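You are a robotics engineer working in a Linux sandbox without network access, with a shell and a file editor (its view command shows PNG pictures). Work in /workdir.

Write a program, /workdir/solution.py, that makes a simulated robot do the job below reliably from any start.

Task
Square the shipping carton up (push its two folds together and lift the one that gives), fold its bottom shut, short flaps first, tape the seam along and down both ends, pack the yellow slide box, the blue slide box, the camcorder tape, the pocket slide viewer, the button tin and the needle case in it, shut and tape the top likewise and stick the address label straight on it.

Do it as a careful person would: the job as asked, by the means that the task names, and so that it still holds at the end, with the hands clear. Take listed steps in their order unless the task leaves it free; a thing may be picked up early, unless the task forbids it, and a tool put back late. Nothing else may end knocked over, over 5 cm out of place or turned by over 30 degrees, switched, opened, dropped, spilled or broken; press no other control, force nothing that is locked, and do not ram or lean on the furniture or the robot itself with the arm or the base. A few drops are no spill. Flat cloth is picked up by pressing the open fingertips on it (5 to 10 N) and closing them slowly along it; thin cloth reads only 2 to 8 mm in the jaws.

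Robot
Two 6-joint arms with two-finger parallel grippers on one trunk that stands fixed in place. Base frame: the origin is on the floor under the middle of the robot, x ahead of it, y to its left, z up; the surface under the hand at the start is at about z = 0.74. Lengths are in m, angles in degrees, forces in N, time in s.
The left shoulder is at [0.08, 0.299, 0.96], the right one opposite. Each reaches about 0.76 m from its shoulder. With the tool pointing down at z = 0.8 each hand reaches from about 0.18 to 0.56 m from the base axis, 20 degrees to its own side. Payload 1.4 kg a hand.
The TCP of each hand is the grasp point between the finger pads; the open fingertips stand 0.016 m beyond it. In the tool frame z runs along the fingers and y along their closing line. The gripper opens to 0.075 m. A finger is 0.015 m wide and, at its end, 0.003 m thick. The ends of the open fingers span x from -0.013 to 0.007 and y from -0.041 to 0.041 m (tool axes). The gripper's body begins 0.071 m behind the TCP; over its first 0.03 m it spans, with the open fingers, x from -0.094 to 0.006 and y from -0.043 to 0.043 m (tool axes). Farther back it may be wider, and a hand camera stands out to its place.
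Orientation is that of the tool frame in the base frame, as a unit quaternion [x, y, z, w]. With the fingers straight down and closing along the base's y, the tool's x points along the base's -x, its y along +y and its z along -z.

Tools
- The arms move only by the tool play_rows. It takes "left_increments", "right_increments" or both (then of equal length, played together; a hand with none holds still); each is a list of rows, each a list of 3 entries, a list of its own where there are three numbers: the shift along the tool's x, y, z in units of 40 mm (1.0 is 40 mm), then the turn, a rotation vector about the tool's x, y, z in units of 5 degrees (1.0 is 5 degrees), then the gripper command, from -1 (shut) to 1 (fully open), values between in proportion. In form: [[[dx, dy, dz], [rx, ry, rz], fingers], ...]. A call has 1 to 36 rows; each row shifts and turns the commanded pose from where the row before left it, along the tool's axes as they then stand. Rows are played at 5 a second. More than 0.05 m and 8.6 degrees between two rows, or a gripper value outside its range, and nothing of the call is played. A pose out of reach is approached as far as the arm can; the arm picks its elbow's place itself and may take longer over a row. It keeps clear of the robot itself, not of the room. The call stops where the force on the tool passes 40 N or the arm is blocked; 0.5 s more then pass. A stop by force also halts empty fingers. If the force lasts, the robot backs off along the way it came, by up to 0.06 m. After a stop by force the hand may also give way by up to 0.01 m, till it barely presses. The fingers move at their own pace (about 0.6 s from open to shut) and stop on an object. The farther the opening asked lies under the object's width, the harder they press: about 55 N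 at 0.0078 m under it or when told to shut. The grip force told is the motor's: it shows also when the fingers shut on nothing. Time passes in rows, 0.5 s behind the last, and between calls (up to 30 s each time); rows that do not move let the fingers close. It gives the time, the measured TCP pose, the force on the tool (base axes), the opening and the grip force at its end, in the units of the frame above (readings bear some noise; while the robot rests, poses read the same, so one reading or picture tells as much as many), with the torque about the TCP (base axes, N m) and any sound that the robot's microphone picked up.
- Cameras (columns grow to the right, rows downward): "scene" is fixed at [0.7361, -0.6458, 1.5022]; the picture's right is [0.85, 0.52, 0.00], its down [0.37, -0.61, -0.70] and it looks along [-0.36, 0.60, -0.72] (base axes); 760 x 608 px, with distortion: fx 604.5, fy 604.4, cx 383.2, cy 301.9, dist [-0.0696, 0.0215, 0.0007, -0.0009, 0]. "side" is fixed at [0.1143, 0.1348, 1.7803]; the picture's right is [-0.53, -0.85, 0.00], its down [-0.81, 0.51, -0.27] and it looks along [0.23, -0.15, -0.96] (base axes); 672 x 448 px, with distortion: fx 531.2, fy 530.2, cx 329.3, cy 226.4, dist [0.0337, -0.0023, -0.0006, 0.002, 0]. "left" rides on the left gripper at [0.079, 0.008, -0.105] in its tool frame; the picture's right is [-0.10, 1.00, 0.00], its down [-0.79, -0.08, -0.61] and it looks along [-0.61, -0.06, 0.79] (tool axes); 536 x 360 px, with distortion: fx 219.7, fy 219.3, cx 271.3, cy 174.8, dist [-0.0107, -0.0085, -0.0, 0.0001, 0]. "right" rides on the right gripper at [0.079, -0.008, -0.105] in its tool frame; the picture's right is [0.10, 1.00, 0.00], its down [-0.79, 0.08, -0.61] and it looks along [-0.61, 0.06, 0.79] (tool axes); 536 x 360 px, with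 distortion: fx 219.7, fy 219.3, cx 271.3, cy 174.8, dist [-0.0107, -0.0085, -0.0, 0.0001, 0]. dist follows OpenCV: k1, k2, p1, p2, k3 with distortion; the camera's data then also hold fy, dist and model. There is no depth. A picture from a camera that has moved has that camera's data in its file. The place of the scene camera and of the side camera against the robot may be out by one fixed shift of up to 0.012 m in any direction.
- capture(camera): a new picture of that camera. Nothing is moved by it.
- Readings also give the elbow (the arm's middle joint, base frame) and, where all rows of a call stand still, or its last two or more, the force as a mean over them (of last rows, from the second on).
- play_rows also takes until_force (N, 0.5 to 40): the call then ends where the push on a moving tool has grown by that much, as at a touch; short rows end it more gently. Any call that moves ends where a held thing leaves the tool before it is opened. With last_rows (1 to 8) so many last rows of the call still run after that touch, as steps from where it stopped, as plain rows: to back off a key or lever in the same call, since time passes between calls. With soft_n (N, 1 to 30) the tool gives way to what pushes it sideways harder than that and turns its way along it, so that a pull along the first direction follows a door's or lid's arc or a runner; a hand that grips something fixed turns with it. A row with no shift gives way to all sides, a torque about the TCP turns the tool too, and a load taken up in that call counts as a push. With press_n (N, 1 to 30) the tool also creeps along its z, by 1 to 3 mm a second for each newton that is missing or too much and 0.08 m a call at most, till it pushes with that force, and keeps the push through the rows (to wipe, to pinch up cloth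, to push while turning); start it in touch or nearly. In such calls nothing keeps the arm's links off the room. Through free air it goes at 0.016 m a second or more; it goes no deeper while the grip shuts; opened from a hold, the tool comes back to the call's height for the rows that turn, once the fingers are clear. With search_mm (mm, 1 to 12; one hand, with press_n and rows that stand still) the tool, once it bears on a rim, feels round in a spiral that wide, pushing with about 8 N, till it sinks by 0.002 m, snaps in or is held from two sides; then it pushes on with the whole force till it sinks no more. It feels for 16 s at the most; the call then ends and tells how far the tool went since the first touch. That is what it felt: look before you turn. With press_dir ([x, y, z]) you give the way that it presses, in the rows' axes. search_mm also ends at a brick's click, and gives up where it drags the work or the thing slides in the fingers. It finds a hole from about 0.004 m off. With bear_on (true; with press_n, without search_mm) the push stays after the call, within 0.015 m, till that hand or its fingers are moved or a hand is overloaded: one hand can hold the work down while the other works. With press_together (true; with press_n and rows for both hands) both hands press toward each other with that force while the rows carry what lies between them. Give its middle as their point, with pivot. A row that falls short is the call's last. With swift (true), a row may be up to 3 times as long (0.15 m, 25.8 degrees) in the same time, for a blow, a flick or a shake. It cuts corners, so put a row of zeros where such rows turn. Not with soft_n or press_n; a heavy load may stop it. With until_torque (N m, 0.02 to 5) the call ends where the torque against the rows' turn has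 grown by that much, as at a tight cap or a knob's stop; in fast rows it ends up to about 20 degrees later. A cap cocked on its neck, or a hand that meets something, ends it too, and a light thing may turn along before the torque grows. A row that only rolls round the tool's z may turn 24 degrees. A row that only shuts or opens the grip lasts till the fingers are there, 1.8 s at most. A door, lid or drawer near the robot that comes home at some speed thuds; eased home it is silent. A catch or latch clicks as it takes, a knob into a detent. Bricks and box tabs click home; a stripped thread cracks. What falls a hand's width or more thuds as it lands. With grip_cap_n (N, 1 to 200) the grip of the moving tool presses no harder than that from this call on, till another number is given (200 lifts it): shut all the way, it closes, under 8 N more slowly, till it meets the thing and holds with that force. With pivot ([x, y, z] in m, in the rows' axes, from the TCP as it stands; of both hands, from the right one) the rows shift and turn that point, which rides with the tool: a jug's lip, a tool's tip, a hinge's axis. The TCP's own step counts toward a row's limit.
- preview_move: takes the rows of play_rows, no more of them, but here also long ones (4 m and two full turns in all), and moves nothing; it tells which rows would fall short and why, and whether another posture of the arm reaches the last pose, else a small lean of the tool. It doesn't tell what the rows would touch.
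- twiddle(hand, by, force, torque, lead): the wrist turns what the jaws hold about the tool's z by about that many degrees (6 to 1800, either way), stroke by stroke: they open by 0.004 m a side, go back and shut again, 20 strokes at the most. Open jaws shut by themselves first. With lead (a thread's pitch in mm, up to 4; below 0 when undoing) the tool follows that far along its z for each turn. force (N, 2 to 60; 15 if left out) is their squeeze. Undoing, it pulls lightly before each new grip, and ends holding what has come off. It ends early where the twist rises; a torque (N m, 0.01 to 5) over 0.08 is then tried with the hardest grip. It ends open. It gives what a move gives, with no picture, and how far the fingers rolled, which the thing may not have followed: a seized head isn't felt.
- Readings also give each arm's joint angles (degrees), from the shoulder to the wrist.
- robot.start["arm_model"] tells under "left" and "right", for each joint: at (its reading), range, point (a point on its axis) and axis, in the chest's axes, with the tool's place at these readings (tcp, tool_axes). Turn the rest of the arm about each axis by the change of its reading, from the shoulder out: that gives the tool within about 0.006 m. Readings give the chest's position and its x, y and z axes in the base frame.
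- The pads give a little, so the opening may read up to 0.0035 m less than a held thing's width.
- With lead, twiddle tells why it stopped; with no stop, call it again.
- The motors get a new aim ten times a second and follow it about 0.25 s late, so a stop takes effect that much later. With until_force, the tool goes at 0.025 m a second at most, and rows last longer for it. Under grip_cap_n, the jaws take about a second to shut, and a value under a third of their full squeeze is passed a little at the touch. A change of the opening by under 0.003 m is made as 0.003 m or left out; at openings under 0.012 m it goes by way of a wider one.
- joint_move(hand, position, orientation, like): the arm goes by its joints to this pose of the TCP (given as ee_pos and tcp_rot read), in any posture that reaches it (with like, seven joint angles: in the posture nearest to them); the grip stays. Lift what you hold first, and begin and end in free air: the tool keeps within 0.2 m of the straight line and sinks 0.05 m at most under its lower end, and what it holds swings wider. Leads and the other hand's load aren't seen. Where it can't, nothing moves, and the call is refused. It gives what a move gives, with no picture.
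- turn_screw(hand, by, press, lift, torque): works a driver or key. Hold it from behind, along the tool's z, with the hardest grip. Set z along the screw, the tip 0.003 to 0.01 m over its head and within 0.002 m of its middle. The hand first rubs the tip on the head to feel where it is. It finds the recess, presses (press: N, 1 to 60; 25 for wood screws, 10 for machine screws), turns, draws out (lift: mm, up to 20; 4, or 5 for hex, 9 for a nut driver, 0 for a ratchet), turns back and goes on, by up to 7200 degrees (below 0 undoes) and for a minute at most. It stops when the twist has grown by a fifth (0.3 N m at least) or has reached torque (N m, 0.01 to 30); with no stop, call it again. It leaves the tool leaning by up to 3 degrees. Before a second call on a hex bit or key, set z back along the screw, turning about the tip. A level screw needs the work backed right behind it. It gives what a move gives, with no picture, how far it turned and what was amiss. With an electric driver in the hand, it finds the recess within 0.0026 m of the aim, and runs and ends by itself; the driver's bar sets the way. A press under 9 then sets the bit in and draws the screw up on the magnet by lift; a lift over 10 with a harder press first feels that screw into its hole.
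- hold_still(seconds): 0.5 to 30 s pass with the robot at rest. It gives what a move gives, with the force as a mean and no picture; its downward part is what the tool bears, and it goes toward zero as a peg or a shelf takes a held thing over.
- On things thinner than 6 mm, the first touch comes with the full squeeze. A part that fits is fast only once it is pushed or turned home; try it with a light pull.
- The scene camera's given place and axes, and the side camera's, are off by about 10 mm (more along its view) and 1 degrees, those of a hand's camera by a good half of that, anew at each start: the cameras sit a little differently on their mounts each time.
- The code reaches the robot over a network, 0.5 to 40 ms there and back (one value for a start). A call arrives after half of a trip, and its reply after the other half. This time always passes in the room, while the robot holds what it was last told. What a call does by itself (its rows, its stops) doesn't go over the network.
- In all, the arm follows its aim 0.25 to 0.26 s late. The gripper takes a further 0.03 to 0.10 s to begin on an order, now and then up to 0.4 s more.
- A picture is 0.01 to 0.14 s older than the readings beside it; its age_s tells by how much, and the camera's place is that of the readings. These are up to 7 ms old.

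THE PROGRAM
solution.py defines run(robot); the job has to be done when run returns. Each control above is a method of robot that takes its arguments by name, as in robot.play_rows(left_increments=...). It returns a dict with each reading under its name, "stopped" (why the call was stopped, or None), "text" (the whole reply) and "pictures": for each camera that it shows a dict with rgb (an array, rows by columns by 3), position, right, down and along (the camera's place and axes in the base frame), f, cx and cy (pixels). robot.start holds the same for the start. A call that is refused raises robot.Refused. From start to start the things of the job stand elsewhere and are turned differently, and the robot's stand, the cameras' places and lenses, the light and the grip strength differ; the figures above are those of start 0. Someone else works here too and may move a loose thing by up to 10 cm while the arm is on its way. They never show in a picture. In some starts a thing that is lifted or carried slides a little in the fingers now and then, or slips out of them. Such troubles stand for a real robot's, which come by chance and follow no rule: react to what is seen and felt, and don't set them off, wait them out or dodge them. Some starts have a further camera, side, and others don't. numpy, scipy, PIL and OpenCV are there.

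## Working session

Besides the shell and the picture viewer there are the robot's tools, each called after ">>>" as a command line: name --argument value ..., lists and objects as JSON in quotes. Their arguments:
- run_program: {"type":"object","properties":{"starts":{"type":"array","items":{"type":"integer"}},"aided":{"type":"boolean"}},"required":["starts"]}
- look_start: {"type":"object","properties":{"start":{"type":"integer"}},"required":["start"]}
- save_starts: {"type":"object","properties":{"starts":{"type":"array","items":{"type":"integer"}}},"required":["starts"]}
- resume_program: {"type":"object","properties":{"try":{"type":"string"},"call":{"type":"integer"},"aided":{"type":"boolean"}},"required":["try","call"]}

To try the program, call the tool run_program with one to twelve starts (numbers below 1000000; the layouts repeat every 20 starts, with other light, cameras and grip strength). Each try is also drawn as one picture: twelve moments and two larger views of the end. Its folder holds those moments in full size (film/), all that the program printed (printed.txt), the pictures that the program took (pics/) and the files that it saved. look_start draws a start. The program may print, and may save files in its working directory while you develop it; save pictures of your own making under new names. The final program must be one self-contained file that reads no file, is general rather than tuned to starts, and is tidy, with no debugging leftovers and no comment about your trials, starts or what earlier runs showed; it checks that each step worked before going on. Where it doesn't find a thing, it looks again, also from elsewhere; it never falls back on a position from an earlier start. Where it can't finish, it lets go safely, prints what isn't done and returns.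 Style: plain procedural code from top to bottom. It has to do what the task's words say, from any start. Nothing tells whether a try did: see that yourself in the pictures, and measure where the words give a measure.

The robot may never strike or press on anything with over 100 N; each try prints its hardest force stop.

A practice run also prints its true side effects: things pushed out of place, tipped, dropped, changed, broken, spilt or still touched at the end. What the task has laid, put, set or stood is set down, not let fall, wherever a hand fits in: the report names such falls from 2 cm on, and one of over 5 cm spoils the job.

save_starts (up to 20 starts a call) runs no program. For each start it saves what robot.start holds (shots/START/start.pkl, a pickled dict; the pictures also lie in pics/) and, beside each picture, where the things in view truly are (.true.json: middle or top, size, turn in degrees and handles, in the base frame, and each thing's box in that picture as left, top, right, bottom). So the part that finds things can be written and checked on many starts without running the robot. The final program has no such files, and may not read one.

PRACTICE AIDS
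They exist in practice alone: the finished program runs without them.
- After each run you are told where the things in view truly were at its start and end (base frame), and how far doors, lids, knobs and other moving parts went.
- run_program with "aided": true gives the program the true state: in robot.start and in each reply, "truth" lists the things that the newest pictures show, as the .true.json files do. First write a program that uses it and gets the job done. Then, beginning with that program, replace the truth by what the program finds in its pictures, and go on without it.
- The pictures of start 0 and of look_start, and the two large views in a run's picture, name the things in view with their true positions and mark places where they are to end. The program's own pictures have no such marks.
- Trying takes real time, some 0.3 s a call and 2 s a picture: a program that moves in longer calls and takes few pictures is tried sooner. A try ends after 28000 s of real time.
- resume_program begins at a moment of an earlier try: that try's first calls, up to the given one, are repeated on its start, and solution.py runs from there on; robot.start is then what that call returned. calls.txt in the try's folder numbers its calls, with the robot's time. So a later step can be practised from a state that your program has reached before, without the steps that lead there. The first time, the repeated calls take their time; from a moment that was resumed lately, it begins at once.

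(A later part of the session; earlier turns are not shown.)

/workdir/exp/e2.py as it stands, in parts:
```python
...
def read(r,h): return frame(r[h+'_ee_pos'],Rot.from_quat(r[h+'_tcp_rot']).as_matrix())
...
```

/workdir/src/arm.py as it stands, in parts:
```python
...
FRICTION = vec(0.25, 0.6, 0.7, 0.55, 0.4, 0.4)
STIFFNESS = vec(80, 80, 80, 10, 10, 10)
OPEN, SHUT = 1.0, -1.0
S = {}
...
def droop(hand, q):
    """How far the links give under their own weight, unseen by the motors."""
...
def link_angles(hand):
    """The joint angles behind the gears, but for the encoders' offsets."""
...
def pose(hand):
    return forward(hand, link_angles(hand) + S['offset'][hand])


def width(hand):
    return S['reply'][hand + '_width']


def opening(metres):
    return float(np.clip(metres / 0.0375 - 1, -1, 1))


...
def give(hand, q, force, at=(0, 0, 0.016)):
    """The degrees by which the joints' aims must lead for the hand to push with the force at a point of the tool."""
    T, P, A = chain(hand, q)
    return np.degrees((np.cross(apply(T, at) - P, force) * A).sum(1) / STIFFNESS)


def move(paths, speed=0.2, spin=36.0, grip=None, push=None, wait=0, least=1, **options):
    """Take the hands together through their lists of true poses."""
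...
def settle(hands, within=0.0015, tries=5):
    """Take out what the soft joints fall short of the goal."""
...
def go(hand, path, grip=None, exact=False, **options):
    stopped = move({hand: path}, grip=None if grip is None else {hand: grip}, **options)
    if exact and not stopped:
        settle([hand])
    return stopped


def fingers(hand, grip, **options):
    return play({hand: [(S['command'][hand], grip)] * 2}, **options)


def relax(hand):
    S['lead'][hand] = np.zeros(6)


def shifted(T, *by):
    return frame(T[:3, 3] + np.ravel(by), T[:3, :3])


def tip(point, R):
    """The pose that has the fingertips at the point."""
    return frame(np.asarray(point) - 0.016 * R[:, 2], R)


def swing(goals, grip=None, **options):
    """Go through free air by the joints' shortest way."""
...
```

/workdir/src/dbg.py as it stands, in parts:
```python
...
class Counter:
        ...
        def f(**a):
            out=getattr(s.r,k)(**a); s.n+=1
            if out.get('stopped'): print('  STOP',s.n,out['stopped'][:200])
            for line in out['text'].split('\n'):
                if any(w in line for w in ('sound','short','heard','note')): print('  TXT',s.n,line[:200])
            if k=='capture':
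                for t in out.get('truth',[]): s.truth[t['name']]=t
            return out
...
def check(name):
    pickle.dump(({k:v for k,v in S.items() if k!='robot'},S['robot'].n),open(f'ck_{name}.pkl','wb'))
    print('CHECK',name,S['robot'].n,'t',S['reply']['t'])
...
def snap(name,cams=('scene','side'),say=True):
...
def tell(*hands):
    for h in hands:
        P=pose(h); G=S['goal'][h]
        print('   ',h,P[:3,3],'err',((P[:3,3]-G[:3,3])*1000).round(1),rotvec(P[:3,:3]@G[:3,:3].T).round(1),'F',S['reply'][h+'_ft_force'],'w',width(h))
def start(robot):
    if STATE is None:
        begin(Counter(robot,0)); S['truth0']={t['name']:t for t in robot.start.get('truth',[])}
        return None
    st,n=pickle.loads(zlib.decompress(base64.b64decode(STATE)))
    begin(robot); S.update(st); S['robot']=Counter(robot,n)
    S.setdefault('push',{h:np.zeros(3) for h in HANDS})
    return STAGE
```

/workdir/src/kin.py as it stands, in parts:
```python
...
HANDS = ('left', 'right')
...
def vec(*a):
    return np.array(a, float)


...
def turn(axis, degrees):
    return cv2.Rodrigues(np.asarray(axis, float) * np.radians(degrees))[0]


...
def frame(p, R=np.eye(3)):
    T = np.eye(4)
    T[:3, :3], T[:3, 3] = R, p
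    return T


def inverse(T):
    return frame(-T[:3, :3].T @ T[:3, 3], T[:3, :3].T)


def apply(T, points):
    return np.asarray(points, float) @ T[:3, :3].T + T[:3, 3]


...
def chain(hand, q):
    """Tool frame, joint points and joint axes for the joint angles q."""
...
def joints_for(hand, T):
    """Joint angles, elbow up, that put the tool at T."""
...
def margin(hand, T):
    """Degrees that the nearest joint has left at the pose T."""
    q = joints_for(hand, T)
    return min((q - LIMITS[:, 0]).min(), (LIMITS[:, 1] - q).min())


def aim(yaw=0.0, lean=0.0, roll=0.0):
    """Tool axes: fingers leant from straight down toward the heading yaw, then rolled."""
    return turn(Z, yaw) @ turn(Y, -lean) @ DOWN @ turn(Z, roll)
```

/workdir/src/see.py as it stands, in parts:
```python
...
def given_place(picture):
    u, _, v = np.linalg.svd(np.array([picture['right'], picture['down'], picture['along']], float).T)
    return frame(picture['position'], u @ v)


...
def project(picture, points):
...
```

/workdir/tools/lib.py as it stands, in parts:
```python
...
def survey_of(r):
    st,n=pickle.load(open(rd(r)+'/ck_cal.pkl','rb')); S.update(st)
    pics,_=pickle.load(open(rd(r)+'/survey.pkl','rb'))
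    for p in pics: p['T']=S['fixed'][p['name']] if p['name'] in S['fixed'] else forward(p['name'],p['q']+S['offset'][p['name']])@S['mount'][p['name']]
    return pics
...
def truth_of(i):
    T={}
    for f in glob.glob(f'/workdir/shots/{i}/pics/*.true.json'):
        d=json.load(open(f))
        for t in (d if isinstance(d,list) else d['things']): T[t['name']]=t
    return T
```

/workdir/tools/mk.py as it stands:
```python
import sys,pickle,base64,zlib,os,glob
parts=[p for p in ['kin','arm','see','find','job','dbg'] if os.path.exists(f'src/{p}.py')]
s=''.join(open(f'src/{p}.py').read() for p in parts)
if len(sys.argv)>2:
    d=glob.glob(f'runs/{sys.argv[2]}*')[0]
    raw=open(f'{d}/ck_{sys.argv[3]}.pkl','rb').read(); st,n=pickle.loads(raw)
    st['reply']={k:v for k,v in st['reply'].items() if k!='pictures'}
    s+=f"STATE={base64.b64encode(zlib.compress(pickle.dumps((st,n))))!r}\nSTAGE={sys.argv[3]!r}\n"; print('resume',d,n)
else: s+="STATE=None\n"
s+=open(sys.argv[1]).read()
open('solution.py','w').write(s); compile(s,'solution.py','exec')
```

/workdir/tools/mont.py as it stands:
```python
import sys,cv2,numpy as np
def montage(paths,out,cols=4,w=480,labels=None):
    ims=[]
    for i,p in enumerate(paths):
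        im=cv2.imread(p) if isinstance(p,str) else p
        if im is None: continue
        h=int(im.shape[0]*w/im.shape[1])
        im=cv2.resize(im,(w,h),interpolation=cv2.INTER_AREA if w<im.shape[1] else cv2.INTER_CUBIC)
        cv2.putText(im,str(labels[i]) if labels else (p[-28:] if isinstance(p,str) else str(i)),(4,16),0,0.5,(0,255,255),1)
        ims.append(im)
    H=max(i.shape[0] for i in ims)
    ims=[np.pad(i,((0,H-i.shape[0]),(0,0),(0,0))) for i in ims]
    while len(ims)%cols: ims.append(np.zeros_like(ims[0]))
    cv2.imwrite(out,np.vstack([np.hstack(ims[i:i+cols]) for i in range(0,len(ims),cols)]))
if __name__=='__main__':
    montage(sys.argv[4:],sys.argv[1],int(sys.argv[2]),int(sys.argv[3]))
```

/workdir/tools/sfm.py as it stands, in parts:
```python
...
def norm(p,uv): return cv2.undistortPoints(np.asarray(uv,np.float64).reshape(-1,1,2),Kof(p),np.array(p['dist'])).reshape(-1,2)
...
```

>>> resume_program --try "005_start14" --call 51 --aided true

```text
start 14: the program ran to its end; ended at 105 s after 45 calls; force stops 0; side effects: keep carton left is still touched; picture: runs/014_start14/film.png
truly, at the start (base frame, m): shipping carton middle [0.313, 0.042, 0.751], turned -90.0 degrees; yellow slide box middle [0.533, 0.291, 0.762], turned 116.0 degrees; shipping carton inside top [0.271, 0.042, 0.827], turned -90.0 degrees; blue slide box middle [0.485, 0.381, 0.764], turned 169.0 degrees; camcorder tape middle [0.336, 0.228, 0.758], turned 0.0 degrees; pocket slide viewer middle [0.231, 0.227, 0.766], turned -90.0 degrees; button tin middle [0.268, 0.307, 0.762], turned -74.0 degrees; needle case middle [0.345, 0.374, 0.759], turned 103.0 degrees; address label middle [0.421, -0.457, 0.824], turned -90.0 degrees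; shipping carton back bottom flap middle [0.227, -0.108, 0.76], turned to 0.0 degrees (shut 90.0, open 0.0); shipping carton back wall middle [0.314, -0.107, 0.76], turned to 178.0 degrees (shut 90.0, open 0.0); shipping carton front bottom flap middle [0.226, 0.042, 0.751], turned to 0.0 degrees (shut 90.0, open 0.0); packing board middle [0.343, -0.062, 0.744], turned -90.0 degrees; shipping carton left bottom flap middle [0.23, 0.077, 0.757], turned to 0.0 degrees (shut 90.0, open 0.0); shipping carton left wall middle [0.312, 0.078, 0.757], turned to 2.0 degrees (shut 90.0, open 0.0); shipping carton right bottom flap middle [0.232, -0.143, 0.753], turned to -0.0 degrees (shut 90.0, open 0.0)
truly, at the end (base frame, m): shipping carton middle [0.31, 0.04, 0.751], turned -90.0 degrees; yellow slide box middle [0.533, 0.29, 0.762], turned 116.0 degrees; shipping carton inside top [0.268, 0.04, 0.827], turned -90.0 degrees; blue slide box middle [0.485, 0.381, 0.764], turned 169.0 degrees; camcorder tape middle [0.336, 0.227, 0.758], turned 0.0 degrees; pocket slide viewer middle [0.231, 0.227, 0.766], turned -90.0 degrees; button tin middle [0.268, 0.307, 0.762], turned -74.0 degrees; needle case middle [0.345, 0.374, 0.759], turned 103.0 degrees; address label middle [0.421, -0.457, 0.824], turned -90.0 degrees; shipping carton left wall middle [0.311, 0.075, 0.757], turned to 2.0 degrees (shut 90.0, open 0.0); shipping carton left bottom flap middle [0.228, 0.076, 0.757], turned to -0.3 degrees (shut 90.0, open 0.0); shipping carton front bottom flap middle [0.224, 0.041, 0.751], turned to 0.5 degrees (shut 90.0, open 0.0); shipping carton left top flap middle [0.393, 0.075, 0.757], turned to 0.0 degrees (shut 90.0, open 0.0); shipping carton front top flap middle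 [0.397, 0.04, 0.751], turned to 0.0 degrees (shut 90.0, open 0.0); packing board middle [0.343, -0.062, 0.744], turned -90.0 degrees; shipping carton back top flap middle [0.396, -0.11, 0.76], turned to 0.1 degrees (shut 90.0, open 0.0)
truly, parts that move: shipping carton back bottom flap turns from 90 (shut) to 0 (open) degrees: 0 at the start, 0 to 0 on the way, 0 at the end; shipping carton back wall turns from 90 (shut) to 0 (open) degrees: 178 at the start, 178 to 178 on the way, 178 at the end; shipping carton front bottom flap turns from 90 (shut) to 0 (open) degrees: 0 at the start, 0 to 0.5 on the way, 0.5 at the end; shipping carton left bottom flap turns from 90 (shut) to 0 (open) degrees: 0 at the start, -0.3 to 0 on the way, -0.3 at the end; shipping carton left wall turns from 90 (shut) to 0 (open) degrees: 2 at the start, 2 to 2 on the way, 2 at the end; shipping carton right bottom flap turns from 90 (shut) to 0 (open) degrees: -0 at the start, -0 to -0 on the way, -0 at the end; shipping carton right wall turns from 90 (shut) to 0 (open) degrees: 2 at the start, 2 to 2 on the way, 2 at the end; shipping carton right top flap turns from 90 (shut) to 0 (open) degrees: -0 at the start, -0 to -0 on the way, -0 at the end
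0 lift0 [0.313, 0.042, 0.751] -90.0 0 lw=2 btf=0 lbf=0 fbf=0 ltf=0 ftf=0
    right [ 0.444 -0.11   0.764] err [ 2.5 -2.1 -2.9] [ 0.5 -0.2 -0.4] F [9.8, 0.4, -0.8] w 0.0
[-5.2  0.5  0.5]
1 lift10 [0.312, 0.042, 0.751] -90.0 0 lw=2 btf=-3 lbf=0 fbf=0 ltf=0 ftf=0
    right [ 0.442 -0.111  0.769] err [  3.3  -2.8 -11.2] [ 0.3 -0.5 -0.5] F [4.8, -0.9, -2.8] w 0.0
[-5.5 -0.1  3.5]
2 lift20 [0.312, 0.042, 0.751] -90.0 0 lw=2 btf=-10 lbf=0 fbf=0 ltf=0 ftf=0 rtf=0
    right [ 0.441 -0.111  0.777] err [  5.6  -3.3 -14.4] [-0.1 -1.  -0.5] F [5.2, -0.9, -4.1] w 0.0
[-4.9 -0.   4.7]
3 lift30 [0.311, 0.041, 0.751] -90.0 1 lw=2 btf=-13 rtf=0 lbf=0 fbf=0 ltf=0 ftf=0
    right [ 0.438 -0.112  0.786] err [  8.6  -4.3 -17. ] [-0.4 -1.4 -0.4] F [6.2, -0.3, -4.1] w 0.0
[-4.3  0.2  5.7]
4 lift45 [0.311, 0.041, 0.751] -91.0 0 lw=2 btf=0 rtf=0 lbf=0 fbf=0 ltf=0 ftf=0
    right [ 0.408 -0.112  0.81 ] err [-10.4  -4.4  -5.9] [-1.1  2.2  0.1] F [2.6, 1.3, -1.1] w 0.0
[-0.2  0.6  2. ]
5 lift60 [0.311, 0.041, 0.751] -91.0 0 lw=2 btf=0 lbf=0 fbf=0 ltf=0 ftf=0 bw=178
    right [ 0.401 -0.111  0.823] err [-3.9 -2.9 -3.8] [-0.4  0.9 -0.3] F [2.6, 0.8, 0.1] w 0.0
[-0.   0.4  1.6]
CHECK flap 72 t 81.1
6 lift75 [0.311, 0.041, 0.751] -91.0 0 lw=2 btf=0 lbf=0 fbf=0 ltf=0 bw=178 ftf=0
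[0.1 0.6 1.5]
7 lift90 [0.311, 0.041, 0.751] -91.0 0 lw=2 btf=0 lbf=0 fbf=0 bw=178 ltf=0 rw=2
[0.1 0.5 1.2]
8 lift105 [0.311, 0.041, 0.751] -91.0 0 lw=2 lbf=0 bw=178 btf=0 fbf=0 rw=2 ltf=0
[0.1 0.4 1.3]
9 lift120 [0.311, 0.041, 0.751] -90.0 0 lw=2 bw=178 lbf=0 rw=2 fbf=0 ltf=0 btf=0
[-0.1  0.3  1.2]
10 lift105 [0.311, 0.041, 0.751] -90.0 0 lw=2 lbf=0 bw=178 fbf=0 btf=0 rw=2 ltf=0
[-0.3 -0.2  0.1]
11 lift90 [0.311, 0.041, 0.751] -90.0 0 lw=2 lbf=0 btf=0 fbf=0 bw=178 ltf=0 ftf=0
[-0.3 -0.2  0. ]
12 lift75 [0.311, 0.041, 0.751] -90.0 0 lw=2 btf=0 lbf=0 fbf=0 ltf=0 ftf=0 bw=178
[-0.4 -0.2  0. ]
13 lift60 [0.311, 0.041, 0.751] -90.0 0 lw=2 btf=0 lbf=0 fbf=0 ltf=0 ftf=0 bw=178
[-0.3 -0.3  0.3]
14 lift45 [0.311, 0.04, 0.751] -90.0 0 lw=2 lbf=0 btf=0 fbf=0 ltf=0 ftf=0
[-0.3 -0.3  0.2]
15 back [0.311, 0.04, 0.751] -90.0 0 lw=2 lbf=0 fbf=0 ltf=0 ftf=0 btf=0
16 back [0.31, 0.04, 0.751] -90.0 0 lw=2 lbf=0 fbf=0 ltf=0 ftf=0 btf=0
CHECK end 96 t 94.3
```

```bash
cd /workdir
cat > /tmp/r.py <<'E'
exec(open('/workdir/tools/lib.py').read())
pics=survey_of('005'); ims=[];labs=[]
c=np.array([0.43,-0.32,0.78]); w=500
for i,p in enumerate(pics):
    u=project(p,c); H,W=p['rgb'].shape[:2]
    if 60<u[0]<W-60 and 30<u[1]<H-30 and p['name']!='left':
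        k=w/(2*0.12*p['f']/np.linalg.norm(c-p['T'][:3,3]))
        im=cv2.warpAffine(p['rgb'][...,::-1],np.array([[k,0,w/2-k*u[0]],[0,k,w*3/8-k*u[1]]]),(w,w*3//4),flags=cv2.INTER_CUBIC)
        if p['name'] in HANDS: im=cv2.rotate(im,cv2.ROTATE_180)
        ims.append(im); labs.append('%d %s'%(i,p['name']))
for s in (0,3,8,15):
    p=pickle.load(open(f'/workdir/shots/{s}/start.pkl','rb'))['pictures']['scene']; p['T']=given_place(p); T=truth_of(s)
    c=np.array(T['shipping carton']['centre'])+[0.11,-0.36,0.03]; u=project(p,c); k=w/(2*0.12*p['f']/np.linalg.norm(c-p['T'][:3,3]))
    ims.append(cv2.warpAffine(p['rgb'][...,::-1],np.array([[k,0,w/2-k*u[0]],[0,k,w*3/8-k*u[1]]]),(w,w*3//4),flags=cv2.INTER_CUBIC)); labs.append('s%d'%s)
montage(ims,'/workdir/v/m.png',4,w,labs)
print([truth_of(s).get('red tape gun') for s in range(20) if 'red tape gun' in truth_of(s)][0])
E
python3 /tmp/r.py
```

```text
Traceback (most recent call last):
  File "/tmp/r.py", line 16, in <module>
    print([truth_of(s).get('red tape gun') for s in range(20) if 'red tape gun' in truth_of(s)][0])
          ~~~~~~~~~~~~~~~~~~~~~~~~~~~~~~~~~~~~~~~~~~~~~~~~~~~~~~~~~~~~~~~~~~~~~~~~~~~~~~~~~~~~~^^^
IndexError: list index out of range
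```

View /workdir/v/m.png

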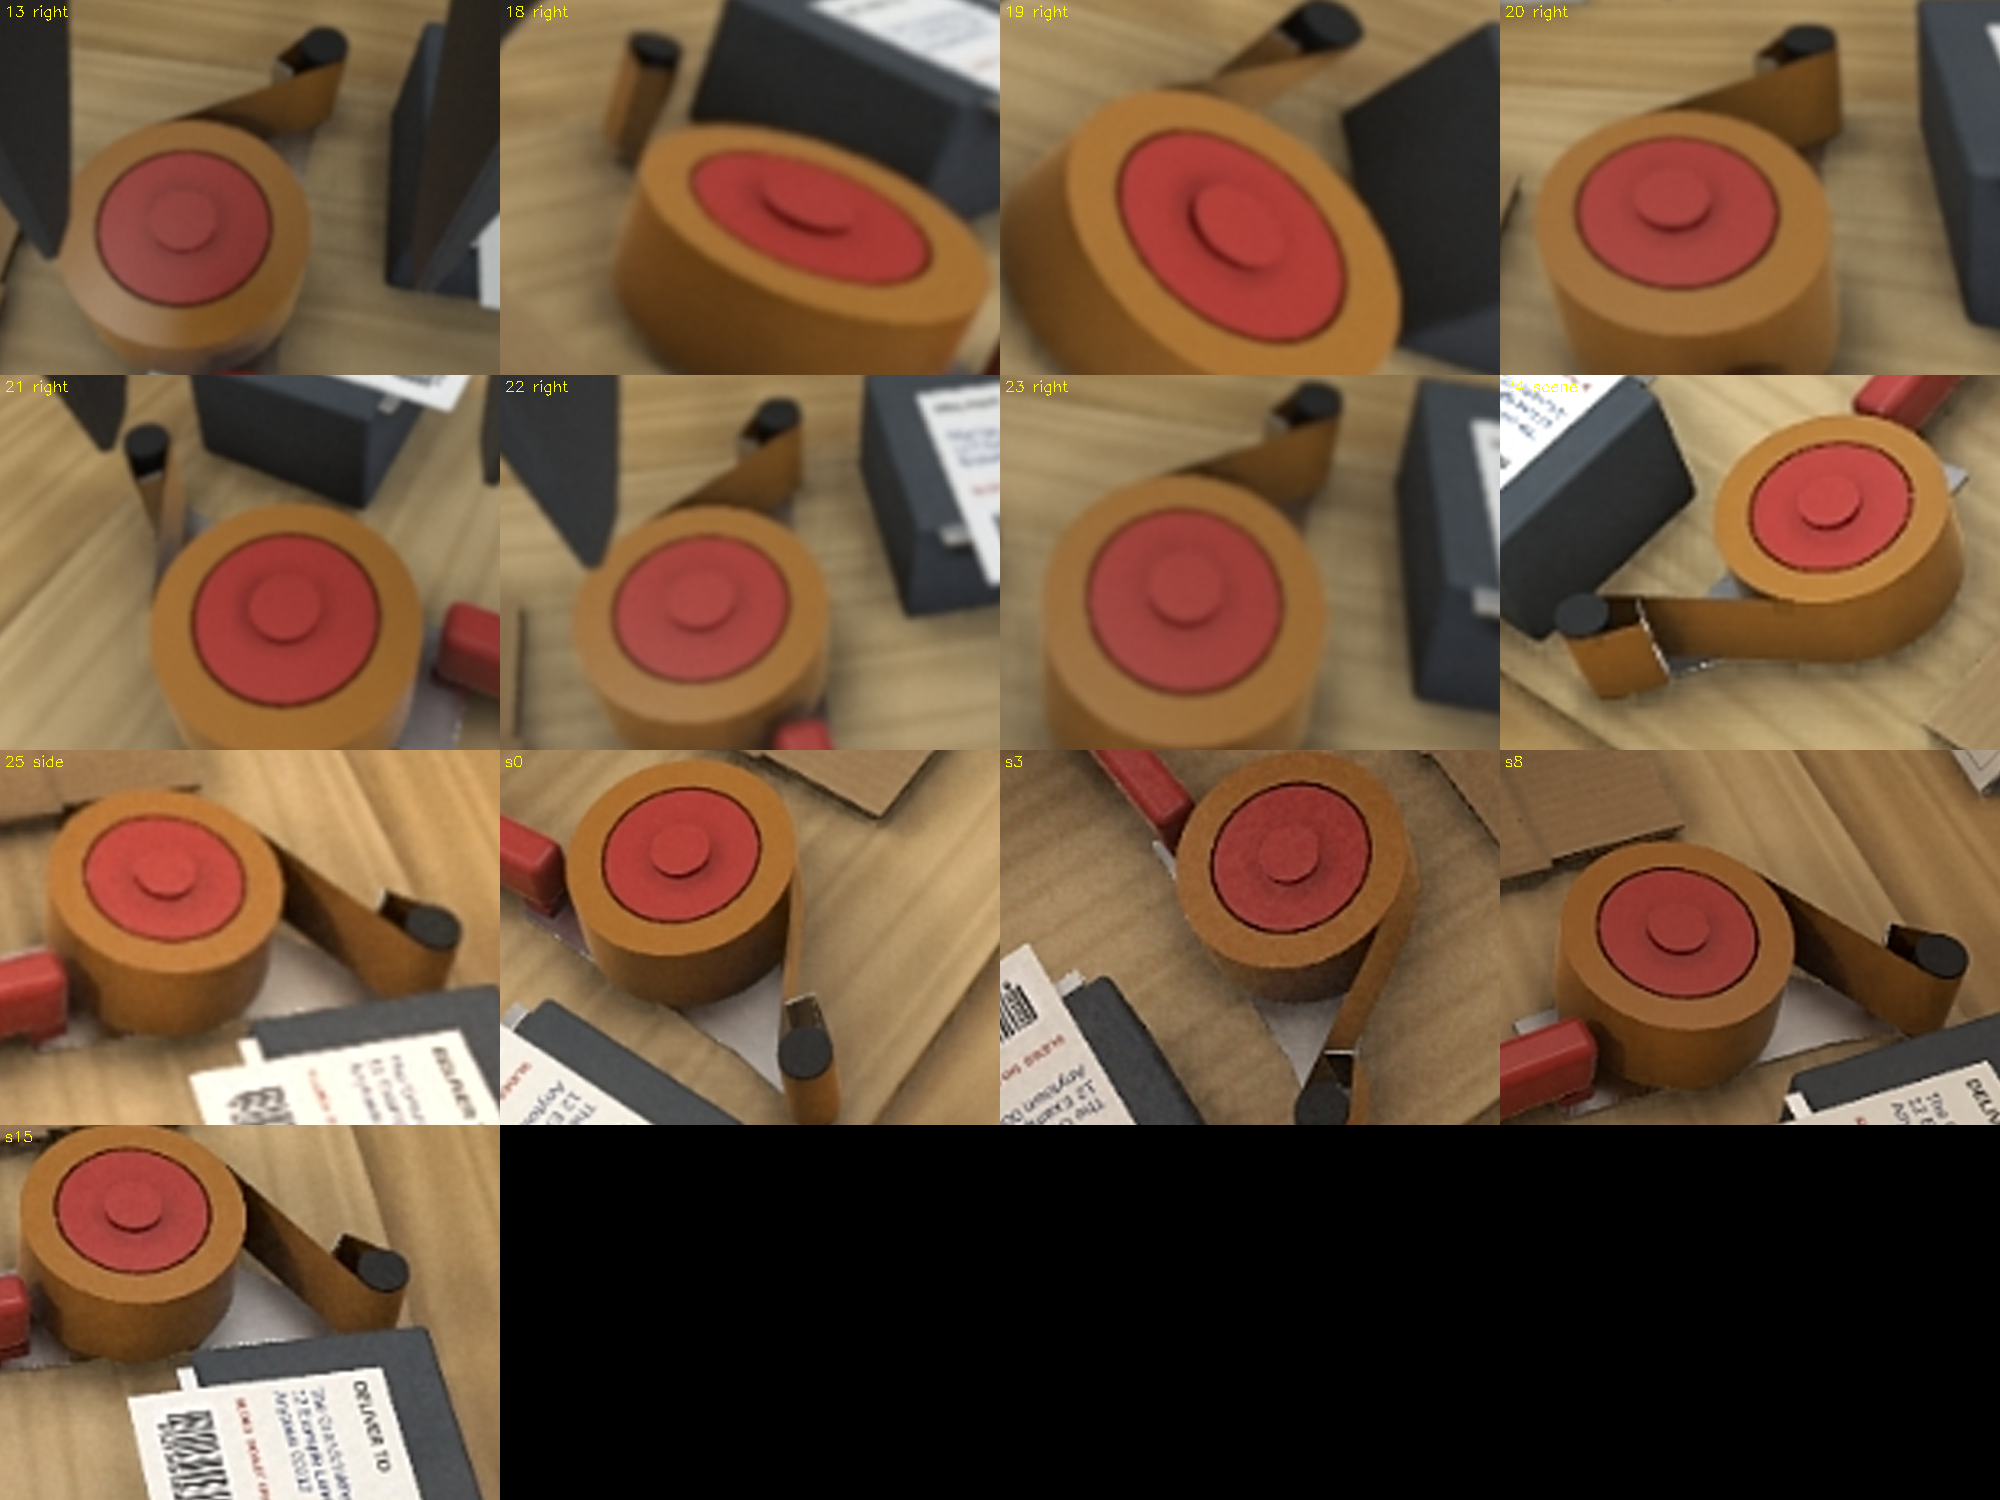

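```bash
cd /workdir && cat > /tmp/r.py <<'E'
exec(open('/workdir/tools/lib.py').read())
np.set_printoptions(precision=0)
ROLLER=vec(0.142,-0.037,0)
def gun_at(p,head,b):
    R=turn(Z,head)@turn(Y,b)@turn(X,90)
    return frame(p-R@ROLLER,R)
for lam in (25,35,45):
  H=frame([-0.042,-0.017,0],aim(0,lam))
  print('lam',lam,'pick',[joints_for('right',frame([0.35,cy-0.358,0.778],turn(Z,5))@H) for cy in (-0.1,0.05,0.18)])
  for c in ((0.33,0.0),(0.38,0.0),(0.36,-0.1),(0.36,0.1)):
    s=''
    for head in (-20,0,20,40,60):
        u=turn(Z,head)@X; m=[]
        for top in (0.853,0.925):
            for s_,dz,b in ((0.125,-0.05,100),(0.125,0.012,100),(0,0.012,70),(-0.125,0.012,40),(-0.125,-0.06,40),(-0.125,-0.06,75)):
                m.append(margin('right',gun_at(vec(*c,top+dz)+u*s_,head,b)@H))
        s+=' %d:%.0f(%d)'%(head,min(m),np.argmin(m))
    print(c,s)
H=frame([-0.042,-0.017,0],aim(0,40)); c=(0.36,0); head=10;u=turn(Z,head)@X
for top in (0.853,0.925):
    for s_,dz,b in ((0.125,-0.05,100),(0.125,0.012,100),(0,0.012,70),(-0.125,0.012,40),(-0.125,-0.06,40),(-0.125,-0.06,75)):
        G=gun_at(vec(*c,top+dz)+u*s_,head,b); T=G@H; q=joints_for('right',T); print(q,T[:3,3]*1000,chain('right',q)[1][4]*1000,apply(G,[-0.153,-0.017,0])*1000)
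E
python3 /tmp/r.py
```

```text
lam 25 pick [array([-40.,  18.,  46.,   8.,  17., -42.]), array([ -8.,   6.,  63.,  -4.,   5., -12.]), array([24., 10., 59., -2., -8., 18.])]
(0.33, 0.0)  -20:-50(5) 0:-31(5) 20:-20(7) 40:-41(7) 60:-59(8)
(0.38, 0.0)  -20:-44(5) 0:-24(5) 20:-22(7) 40:-43(7) 60:-62(8)
(0.36, -0.1)  -20:-39(5) 0:-66(4) 20:-40(7) 40:-53(7) 60:-71(8)
(0.36, 0.1)  -20:-50(5) 0:-35(5) 20:-9(5) 40:-28(7) 60:-49(8)
lam 35 pick [array([-44.,  16.,  54.,  -4.,  26., -43.]), array([-10.,   3.,  73., -20.,   9., -12.]), array([ 27.,   7.,  68., -18., -12.,  18.])]
(0.33, 0.0)  -20:-52(5) 0:-29(5) 20:-22(7) 40:-36(7) 60:-47(7)
(0.38, 0.0)  -20:-46(5) 0:-21(5) 20:-23(7) 40:-37(7) 60:-52(8)
(0.36, -0.1)  -20:-41(3) 0:-39(4) 20:-36(7) 40:-46(7) 60:-63(8)
(0.36, 0.1)  -20:-52(5) 0:-33(5) 20:-9(7) 40:-27(7) 60:-40(7)
lam 45 pick [array([-49.,  16.,  60., -17.,  35., -44.]), array([-12.,   6.,  82., -41.,  12., -13.]), array([ 30.,   9.,  77., -38., -17.,  18.])]
(0.33, 0.0)  -20:-61(3) 0:-36(3) 20:-24(7) 40:-34(7) 60:-42(7)
(0.38, 0.0)  -20:-48(5) 0:-22(3) 20:-24(7) 40:-34(7) 60:-43(8)
(0.36, -0.1)  -20:-61(3) 0:-39(3) 20:-34(7) 40:-42(7) 60:-48(8)
(0.36, 0.1)  -20:-55(5) 0:-33(5) 20:-14(7) 40:-26(7) 60:-36(7)
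[ 19.  72. -76.  93.  51. 105.] [534.  31. 981.] [ 545. -131. 1043.] [ 553.   34. 1090.]
[ 19.  66. -76.  99.  51. 105.] [ 534.   31. 1043.] [ 527. -137. 1093.] [ 553.   34. 1152.]
[ 27.  -4.  29.  29.  42. 112.] [ 317.   -8. 1045.] [ 319. -165. 1114.] [ 279.  -14. 1149.]
[ 76. -67.  78.  14.  -8. 127.] [111. -44. 999.] [  83. -207. 1046.] [  27.  -59. 1070.]
[ 76. -59.  94. -10.  -8. 127.] [111. -44. 927.] [  83. -207.  974.] [ 27. -59. 998.]
[ 37. -23.  60.  15.  38. 123.] [209. -27. 976.] [ 217. -183. 1047.] [ 181.  -32. 1083.]
[ 19.  65. -76. 100.  51. 105.] [ 534.   31. 1053.] [ 524. -138. 1101.] [ 553.   34. 1162.]
[ 19.  60. -76. 105.  51. 105.] [ 534.   31. 1115.] [ 503. -145. 1144.] [ 553.   34. 1224.]
[ 27.  -5.  14.  45.  42. 112.] [ 317.   -8. 1117.] [ 319. -165. 1186.] [ 279.  -14. 1221.]
[ 76. -63.  61.  26.  -8. 127.] [ 111.  -44. 1071.] [  83. -207. 1118.] [  27.  -59. 1142.]
[ 76. -67.  78.  14.  -8. 127.] [111. -44. 999.] [  83. -207. 1046.] [  27.  -59. 1070.]
[ 37. -27.  45.  34.  38. 123.] [ 209.  -27. 1048.] [ 217. -183. 1119.] [ 181.  -32. 1155.]
```

```bash
cd /workdir && cat > /tmp/r.py <<'E'
exec(open('/workdir/tools/lib.py').read())
np.set_printoptions(precision=0)
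ROLLER=vec(0.142,-0.037,0)
def gun_at(p,head,b):
    R=turn(Z,head)@turn(Y,b)@turn(X,90)
    return frame(p-R@ROLLER,R)
P=((0.125,-0.05,100),(0.125,0.012,100),(0,0.012,70),(-0.125,0.012,45),(-0.125,-0.06,45),(-0.125,-0.06,75))
for lam in (0,15,30):
  H=frame([-0.042,-0.017,0],aim(0,lam,180))
  print('lam',lam)
  for c in ((0.33,-0.1),(0.38,-0.1),(0.43,-0.1),(0.33,0.0),(0.38,0.0),(0.43,0),(0.33,0.1),(0.38,0.1)):
    s=''
    for head in (-130,-110,-90,-70,-50):
        u=turn(Z,head)@X; m=[]
        for top in (0.853,0.925):
            for s_,dz,b in P:
                m.append(margin('right',gun_at(vec(*c,top+dz)+u*s_,head,b)@H))
        s+=' %d:%.0f(%d)'%(head,min(m),np.argmin(m))
    print(c,s)
H=frame([-0.042,-0.017,0],aim(0,15,180)); c=(0.38,-0.05); head=-90;u=turn(Z,head)@X
for top in (0.853,0.925):
    for s_,dz,b in P:
        G=gun_at(vec(*c,top+dz)+u*s_,head,b); T=G@H; q=joints_for('right',T); print(q,T[:3,3]*1000,chain('right',q)[1][4]*1000,apply(G,[-0.153,-0.017,0])*1000)
E
python3 /tmp/r.py
```

```text
lam 0
(0.33, -0.1)  -130:-92(11) -110:-5(0) -90:-5(0) -70:5(0) -50:7(4)
(0.38, -0.1)  -130:-96(8) -110:-2(0) -90:1(0) -70:15(0) -50:7(4)
(0.43, -0.1)  -130:-100(8) -110:-6(9) -90:10(0) -70:22(0) -50:8(4)
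(0.33, 0.0)  -130:-98(8) -110:-100(8) -90:1(0) -70:7(0) -50:21(4)
(0.38, 0.0)  -130:-98(8) -110:-6(3) -90:-6(9) -70:17(0) -50:21(4)
(0.43, 0)  -130:-97(8) -110:-6(3) -90:-6(3) -70:23(0) -50:21(4)
(0.33, 0.1)  -130:-96(8) -110:-97(8) -90:-6(3) -70:-6(9) -50:23(0)
(0.38, 0.1)  -130:-95(8) -110:-97(8) -90:-6(3) -70:-6(9) -50:26(0)
lam 15
(0.33, -0.1)  -130:-68(8) -110:-44(9) -90:-6(9) -70:15(3) -50:23(3)
(0.38, -0.1)  -130:-58(9) -110:-26(9) -90:-6(9) -70:20(3) -50:28(5)
(0.43, -0.1)  -130:-50(9) -110:-6(3) -90:-6(9) -70:26(3) -50:32(5)
(0.33, 0.0)  -130:-71(8) -110:-51(9) -90:-8(9) -70:8(9) -50:24(3)
(0.38, 0.0)  -130:-63(8) -110:-39(9) -90:-6(3) -70:17(9) -50:30(3)
(0.43, 0)  -130:-58(9) -110:-24(9) -90:-6(3) -70:15(9) -50:37(3)
(0.33, 0.1)  -130:-71(8) -110:-55(9) -90:-13(9) -70:-6(3) -50:25(3)
(0.38, 0.1)  -130:-66(8) -110:-46(9) -90:-6(3) -70:-6(3) -50:29(9)
lam 30
(0.33, -0.1)  -130:-58(9) -110:-48(9) -90:-32(9) -70:-13(9) -50:22(3)
(0.38, -0.1)  -130:-54(9) -110:-40(9) -90:-20(9) -70:13(9) -50:27(3)
(0.43, -0.1)  -130:-49(9) -110:-32(9) -90:-7(9) -70:20(9) -50:32(3)
(0.33, 0.0)  -130:-60(9) -110:-50(9) -90:-33(9) -70:-10(9) -50:23(3)
(0.38, 0.0)  -130:-56(9) -110:-44(9) -90:-24(9) -70:-6(3) -50:26(3)
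(0.43, 0)  -130:-53(9) -110:-38(9) -90:-13(9) -70:-6(3) -50:31(3)
(0.33, 0.1)  -130:-60(9) -110:-51(9) -90:-34(9) -70:-8(9) -50:-6(3)
(0.38, 0.1)  -130:-58(9) -110:-47(9) -90:-26(9) -70:-6(3) -50:-6(3)
[ 19. -33.  69. -21. -16.  15.] [ 380. -227.  981.] [ 231. -242. 1065.] [ 380. -246. 1090.]
[ 19. -38.  57.  -3. -16.  15.] [ 380. -227. 1043.] [ 231. -242. 1127.] [ 380. -246. 1152.]
[ 62.   8.  18.   7. -64.  10.] [ 380.   -6. 1045.] [ 231.   23. 1125.] [ 380.   32. 1149.]
[ 73.  72. -76.  63. -78.  12.] [ 380.  191. 1009.] [ 222.  224. 1060.] [ 380.  269. 1088.]
[ 73.  79. -76.  56. -78.  12.] [380. 191. 937.] [227. 240. 995.] [ 380.  269. 1016.]
[ 68.  32.  -1.   9. -67.  22.] [380. 103. 976.] [ 231.  125. 1059.] [ 380.  132. 1083.]
[ 19. -38.  54.  -1. -16.  15.] [ 380. -227. 1053.] [ 231. -242. 1137.] [ 380. -246. 1162.]
[ 19. -37.  40.  12. -16.  15.] [ 380. -227. 1115.] [ 231. -242. 1199.] [ 380. -246. 1224.]
[ 62.   7.   3.  23. -64.  10.] [ 380.   -6. 1117.] [ 231.   23. 1197.] [ 380.   32. 1221.]
[ 73.  65. -76.  70. -78.  12.] [ 380.  191. 1081.] [ 215.  202. 1117.] [ 380.  269. 1160.]
[ 73.  72. -76.  63. -78.  12.] [ 380.  191. 1009.] [ 222.  224. 1060.] [ 380.  269. 1088.]
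[ 68.  29. -13.  24. -67.  22.] [ 380.  103. 1048.] [ 231.  125. 1131.] [ 380.  132. 1155.]
```

```bash
cd /workdir && cat >> src/dbg.py <<'E'
def force(h,at=(0,0,0.016)):
    q=link_angles(h)-droop(h,link_angles(h)); T,P,A=chain(h,q+S['offset'][h])
    tau=np.radians(joints_for(h,S['command'][h])-q-give(h,q,*S['load'][h]))*STIFFNESS
    J=np.cross(A,apply(T,at)-P); w=1/(np.radians(FRICTION)*STIFFNESS)
    return np.linalg.lstsq(J*w[:,None],tau*w,rcond=None)[0].round(1)
E
sed -i "s/    return STAGE/    S.setdefault('load',{h:(np.zeros(3),np.zeros(3)) for h in HANDS})\n    return STAGE/" src/dbg.py
cat > exp/e9.py <<'E'
ROLLER=vec(0.142,-0.037,0)
def gun_at(p,head,b):
    R=turn(Z,head)@turn(Y,b)@turn(X,90)
    return frame(p-R@ROLLER,R)
def gs(name,cams=('scene','side')):
    T=snap(name,cams); g=T.get('red tape gun',{}); G=pose('right')@inverse(S['H'])
    print('   gun',g.get('centre'),g.get('yaw'),g.get('tilt'),'exp',G[:3,3],'roller',apply(G,ROLLER),'F',force('right',apply(inverse(S['H']),ROLLER)),S['reply']['right_ft_force'],S['reply']['right_wrist_torque'],'w',width('right'),[n for n in T if 'tape' in n and n not in('red tape gun','camcorder tape')])
def run(robot):
    st=start(robot)
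    cx,cy,_=S['truth0']['shipping carton']['centre']
    if st=='cal':
        G=frame([0.354,-0.315,0.778],turn(Z,5)); H=S['H']=frame([-0.045,-0.017,-0.002],aim(0,35))
        swing({'left':tip([cx,cy+0.08,0.80],aim(-60,25)),'right':shifted(G@H,-0.02,0,0.07)},grip={'right':opening(0.05)})
        go('right',G@H,speed=0.06,exact=True); gs('at',['right','scene'])
        fingers('right',SHUT); print(S['reply']['right_grasp_force']); gs('grip',['scene'])
        go('left',tip([cx,cy+0.08,0.757],aim(-60,25)),speed=0.08); move({'left':S['goal']['left']},push={'left':[0,0,-20]},least=3)
        relax('right'); go('right',shifted(G@H,0,0,0.12),speed=0.06); gs('lift',['scene','right']); print(force('right',apply(inverse(H),[0.03,0,0]))); tell('right')
        S['load']['right']=(vec(0,0,3.5),apply(inverse(H),[0.03,0,0]))
        swing({'right':gun_at(vec(0.41,cy-0.1,0.82),15,70)@H},speed=0.12,spin=25); settle(['right']); gs('over'); tell('right')
        check('over')
    H=S['H']; u=turn(Z,15)@X; p=vec(0.41,cy-0.1,0.773)
    go('right',gun_at(p,15,70)@H,speed=0.04); gs('touch')
    move({'right':S['goal']['right']},push={'right':[0,0,-6]},least=3); gs('press')
    for d in (0.02,0.05,0.1):
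        go('right',gun_at(p-u*d,15,70)@H,speed=0.04,push={'right':[0,0,-6]}); gs('roll')
    check('rolled')
    go('right',gun_at(p-u*0.13+Z*0.03,15,70)@H,speed=0.04); gs('up')
    go('right',gun_at(p-u*0.15+Z*0.01,15,100)@H,speed=0.04); gs('up')
    for b in (120,135,150):
        go('right',gun_at(p-u*0.16,15,b)@H,speed=0.06); gs('b%d'%b)
    go('right',gun_at(p-u*0.19,15,150)@H,speed=0.04); gs('pull')
    go('right',gun_at(p-u*0.19+Z*0.05,15,130)@H,speed=0.04); gs('off')
E
python3 tools/mk.py exp/e9.py 005 cal
cat > /tmp/r.py <<'E'
exec(open('/workdir/tools/lib.py').read()); exec(open('/workdir/exp/e9.py').read())
H=frame([-0.045,-0.017,-0.002],aim(0,35));u=turn(Z,15)@X; p=vec(0.41,0.042-0.1,0.773)
for d,z,b in((0,0.05,70),(0,0,70),(0.1,0,70),(0.13,0.03,70),(0.15,0,100),(0.16,0,120),(0.16,0,150),(0.19,0,150),(0.19,0.05,130)): print(joints_for('right',gun_at(p-u*d+Z*z,15,b)@H).round())
E
python3 /tmp/r.py
```

```text
resume runs/005_start14 51
[12. 13. 21. 40. 56. 85.]
[12. 17. 27. 29. 56. 85.]
[11. -3. 50. 28. 56. 83.]
[ 10. -13.  51.  38.  56.  82.]
[12. 20. 23. 61. 54. 85.]
[13. 42. -1. 82. 54. 86.]
[ 13.  87. -60. 124.  53.  88.]
[ 13.  75. -34. 111.  53.  88.]
[13. 44. -7. 96. 53. 87.]
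```

```bash
cd /workdir && cat > /tmp/r.py <<'E'
exec(open('/workdir/tools/lib.py').read()); exec(open('/workdir/exp/e9.py').read())
A=frame([-0.04,-0.017,-0.002],aim(0,20)); H=frame([-0.04,-0.017,-0.002],aim(0,15,180));head=-70;u=turn(Z,head)@X; p=vec(0.41,-0.13,0.773)
for yaw in (90,100,110):
  G=frame([0.33,-0.16,0.79],turn(Z,yaw)); print(joints_for('right',G@A).round(),joints_for('right',G@H).round())
for d,z,b in((0,0.05,70),(0,0,70),(0.1,0,70),(0.13,0.03,70),(0.15,0,100),(0.16,0,120),(0.16,0,150),(0.19,0,150),(0.19,0.05,130)): T=gun_at(p-u*d+Z*z,head,b)@H; print(joints_for('right',T).round(),T[:3,3],apply(T,[0.079,0,-0.105]))
E
python3 /tmp/r.py
```

```text
[ 16.  20.  38.  26.  19. -73.] [ 3. 23. 40. 26. 15. 93.]
[ 17.  22.  34.  31.  20. -83.] [ 4. 27. 34. 31. 15. 83.]
[ 17.  25.  30.  36.  20. -93.] [ 5. 31. 27. 36. 14. 74.]
[ 45. -11.  52. -25. -29. -13.] [ 0.397 -0.088  1.001] [ 0.288 -0.146  0.955]
[ 45.  -2.  59. -41. -29. -13.] [ 0.397 -0.088  0.951] [ 0.288 -0.146  0.905]
[ 62.   9.  46. -34. -45.  -6.] [0.363 0.005 0.951] [ 0.254 -0.052  0.905]
[ 65.   8.  37. -24. -49.  -4.] [0.353 0.034 0.981] [ 0.244 -0.024  0.935]
[ 47.  -2.  58. -40. -24.  17.] [ 0.378 -0.037  0.949] [ 0.261 -0.07   0.9  ]
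[ 32.   4.  68. -58.  -4.  32.] [ 0.394 -0.081  0.921] [ 0.271 -0.099  0.878]
[  10.   44.   67. -103.   23.   58.] [ 0.414 -0.136  0.847] [ 0.285 -0.138  0.822]
[  17.   44.   68. -105.   16.   59.] [ 0.404 -0.108  0.847] [ 0.275 -0.11   0.822]
[ 30.  -2.  66. -53.  -0.  41.] [ 0.392 -0.075  0.95 ] [ 0.267 -0.087  0.912]
```

```bash
cd /workdir && python3 - <<'E'
s=open('exp/e9.py').read()
s=s[:s.index('def run')]+'''def run(robot):
    st=start(robot)
    cx,cy,_=S['truth0']['shipping carton']['centre']
    head=-90; u=turn(Z,head)@X; p=vec(0.40,cy-0.15,0.773); R='right'
    def load(w): S['load'][R]=(vec(0,0,w),apply(inverse(S['H']),[0.03,0,0]))
    if st=='cal':
        G=frame([0.354,-0.315,0.778],turn(Z,5)); H=S['H']=frame([-0.045,-0.017,-0.002],aim(0,25))
        swing({R:shifted(G@H,-0.02,0,0.07)},grip={R:opening(0.05)})
        go(R,G@H,speed=0.06,exact=True); gs('at',[R,'scene'])
        fingers(R,SHUT); print(S['reply']['right_grasp_force']); gs('grip',['scene'])
        relax(R); go(R,shifted(G@H,0,0,0.12),speed=0.06); gs('lift',['scene',R]); print(force(R,apply(inverse(H),[0.03,0,0]))); tell(R)
        load(3.5)
        G=frame([0.33,-0.16,0.792],turn(Z,100))
        go(R,[shifted(G@H,0,0,0.08),G@H],speed=0.08); load(0); go(R,shifted(G@H,0,0,-0.003)); fingers(R,opening(0.05)); go(R,shifted(G@H,0,0,0.08))
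        g=snap('parked')['red tape gun']; print(g); G=frame(g['centre'],turn(Z,g['yaw']))
        H=S['H']=frame([-0.04,-0.017,-0.002],aim(0,10,180))
        swing({R:shifted(G@H,0,0,0.08)}); go(R,G@H,speed=0.06,exact=True); fingers(R,SHUT); gs('grip',[R,'scene'])
        relax(R); load(3.5); go(R,shifted(G@H,0,0,0.14),speed=0.06)
        swing({R:gun_at(p+0.05*Z,head,70)@H},speed=0.12,spin=25); settle([R]); gs('over',[R,'scene']); tell(R)
        check('over')
    H=S['H']
    go(R,gun_at(p,head,70)@H,speed=0.04); gs('touch')
    move({R:S['goal'][R]},push={R:[0,0,-6]},least=3); gs('press')
    for d in (0.02,0.05,0.1):
        go(R,gun_at(p-u*d,head,70)@H,speed=0.04,push={R:[0,0,-6]}); gs('roll',[R,'scene'])
    check('rolled')
    go(R,gun_at(p-u*0.13+Z*0.02,head,70)@H,speed=0.04); gs('up',[R,'scene'])
    go(R,gun_at(p-u*0.15,head,100)@H,speed=0.04); gs('up',[R,'scene'])
    for b in (120,135,150):
        go(R,gun_at(p-u*0.18,head,b)@H,speed=0.06,push={R:[0,0,-4]}); gs('b%d'%b,[R,'scene'])
    go(R,gun_at(p-u*0.21,head,150)@H,speed=0.04,push={R:[0,0,-4]}); gs('pull',[R,'scene'])
    go(R,gun_at(p-u*0.21+Z*0.05,head,130)@H,speed=0.04); gs('off',[R,'scene','side'])
'''
open('exp/e9.py','w').write(s)
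E
python3 tools/mk.py exp/e9.py 005 cal
```

```text
resume runs/005_start14 51
```

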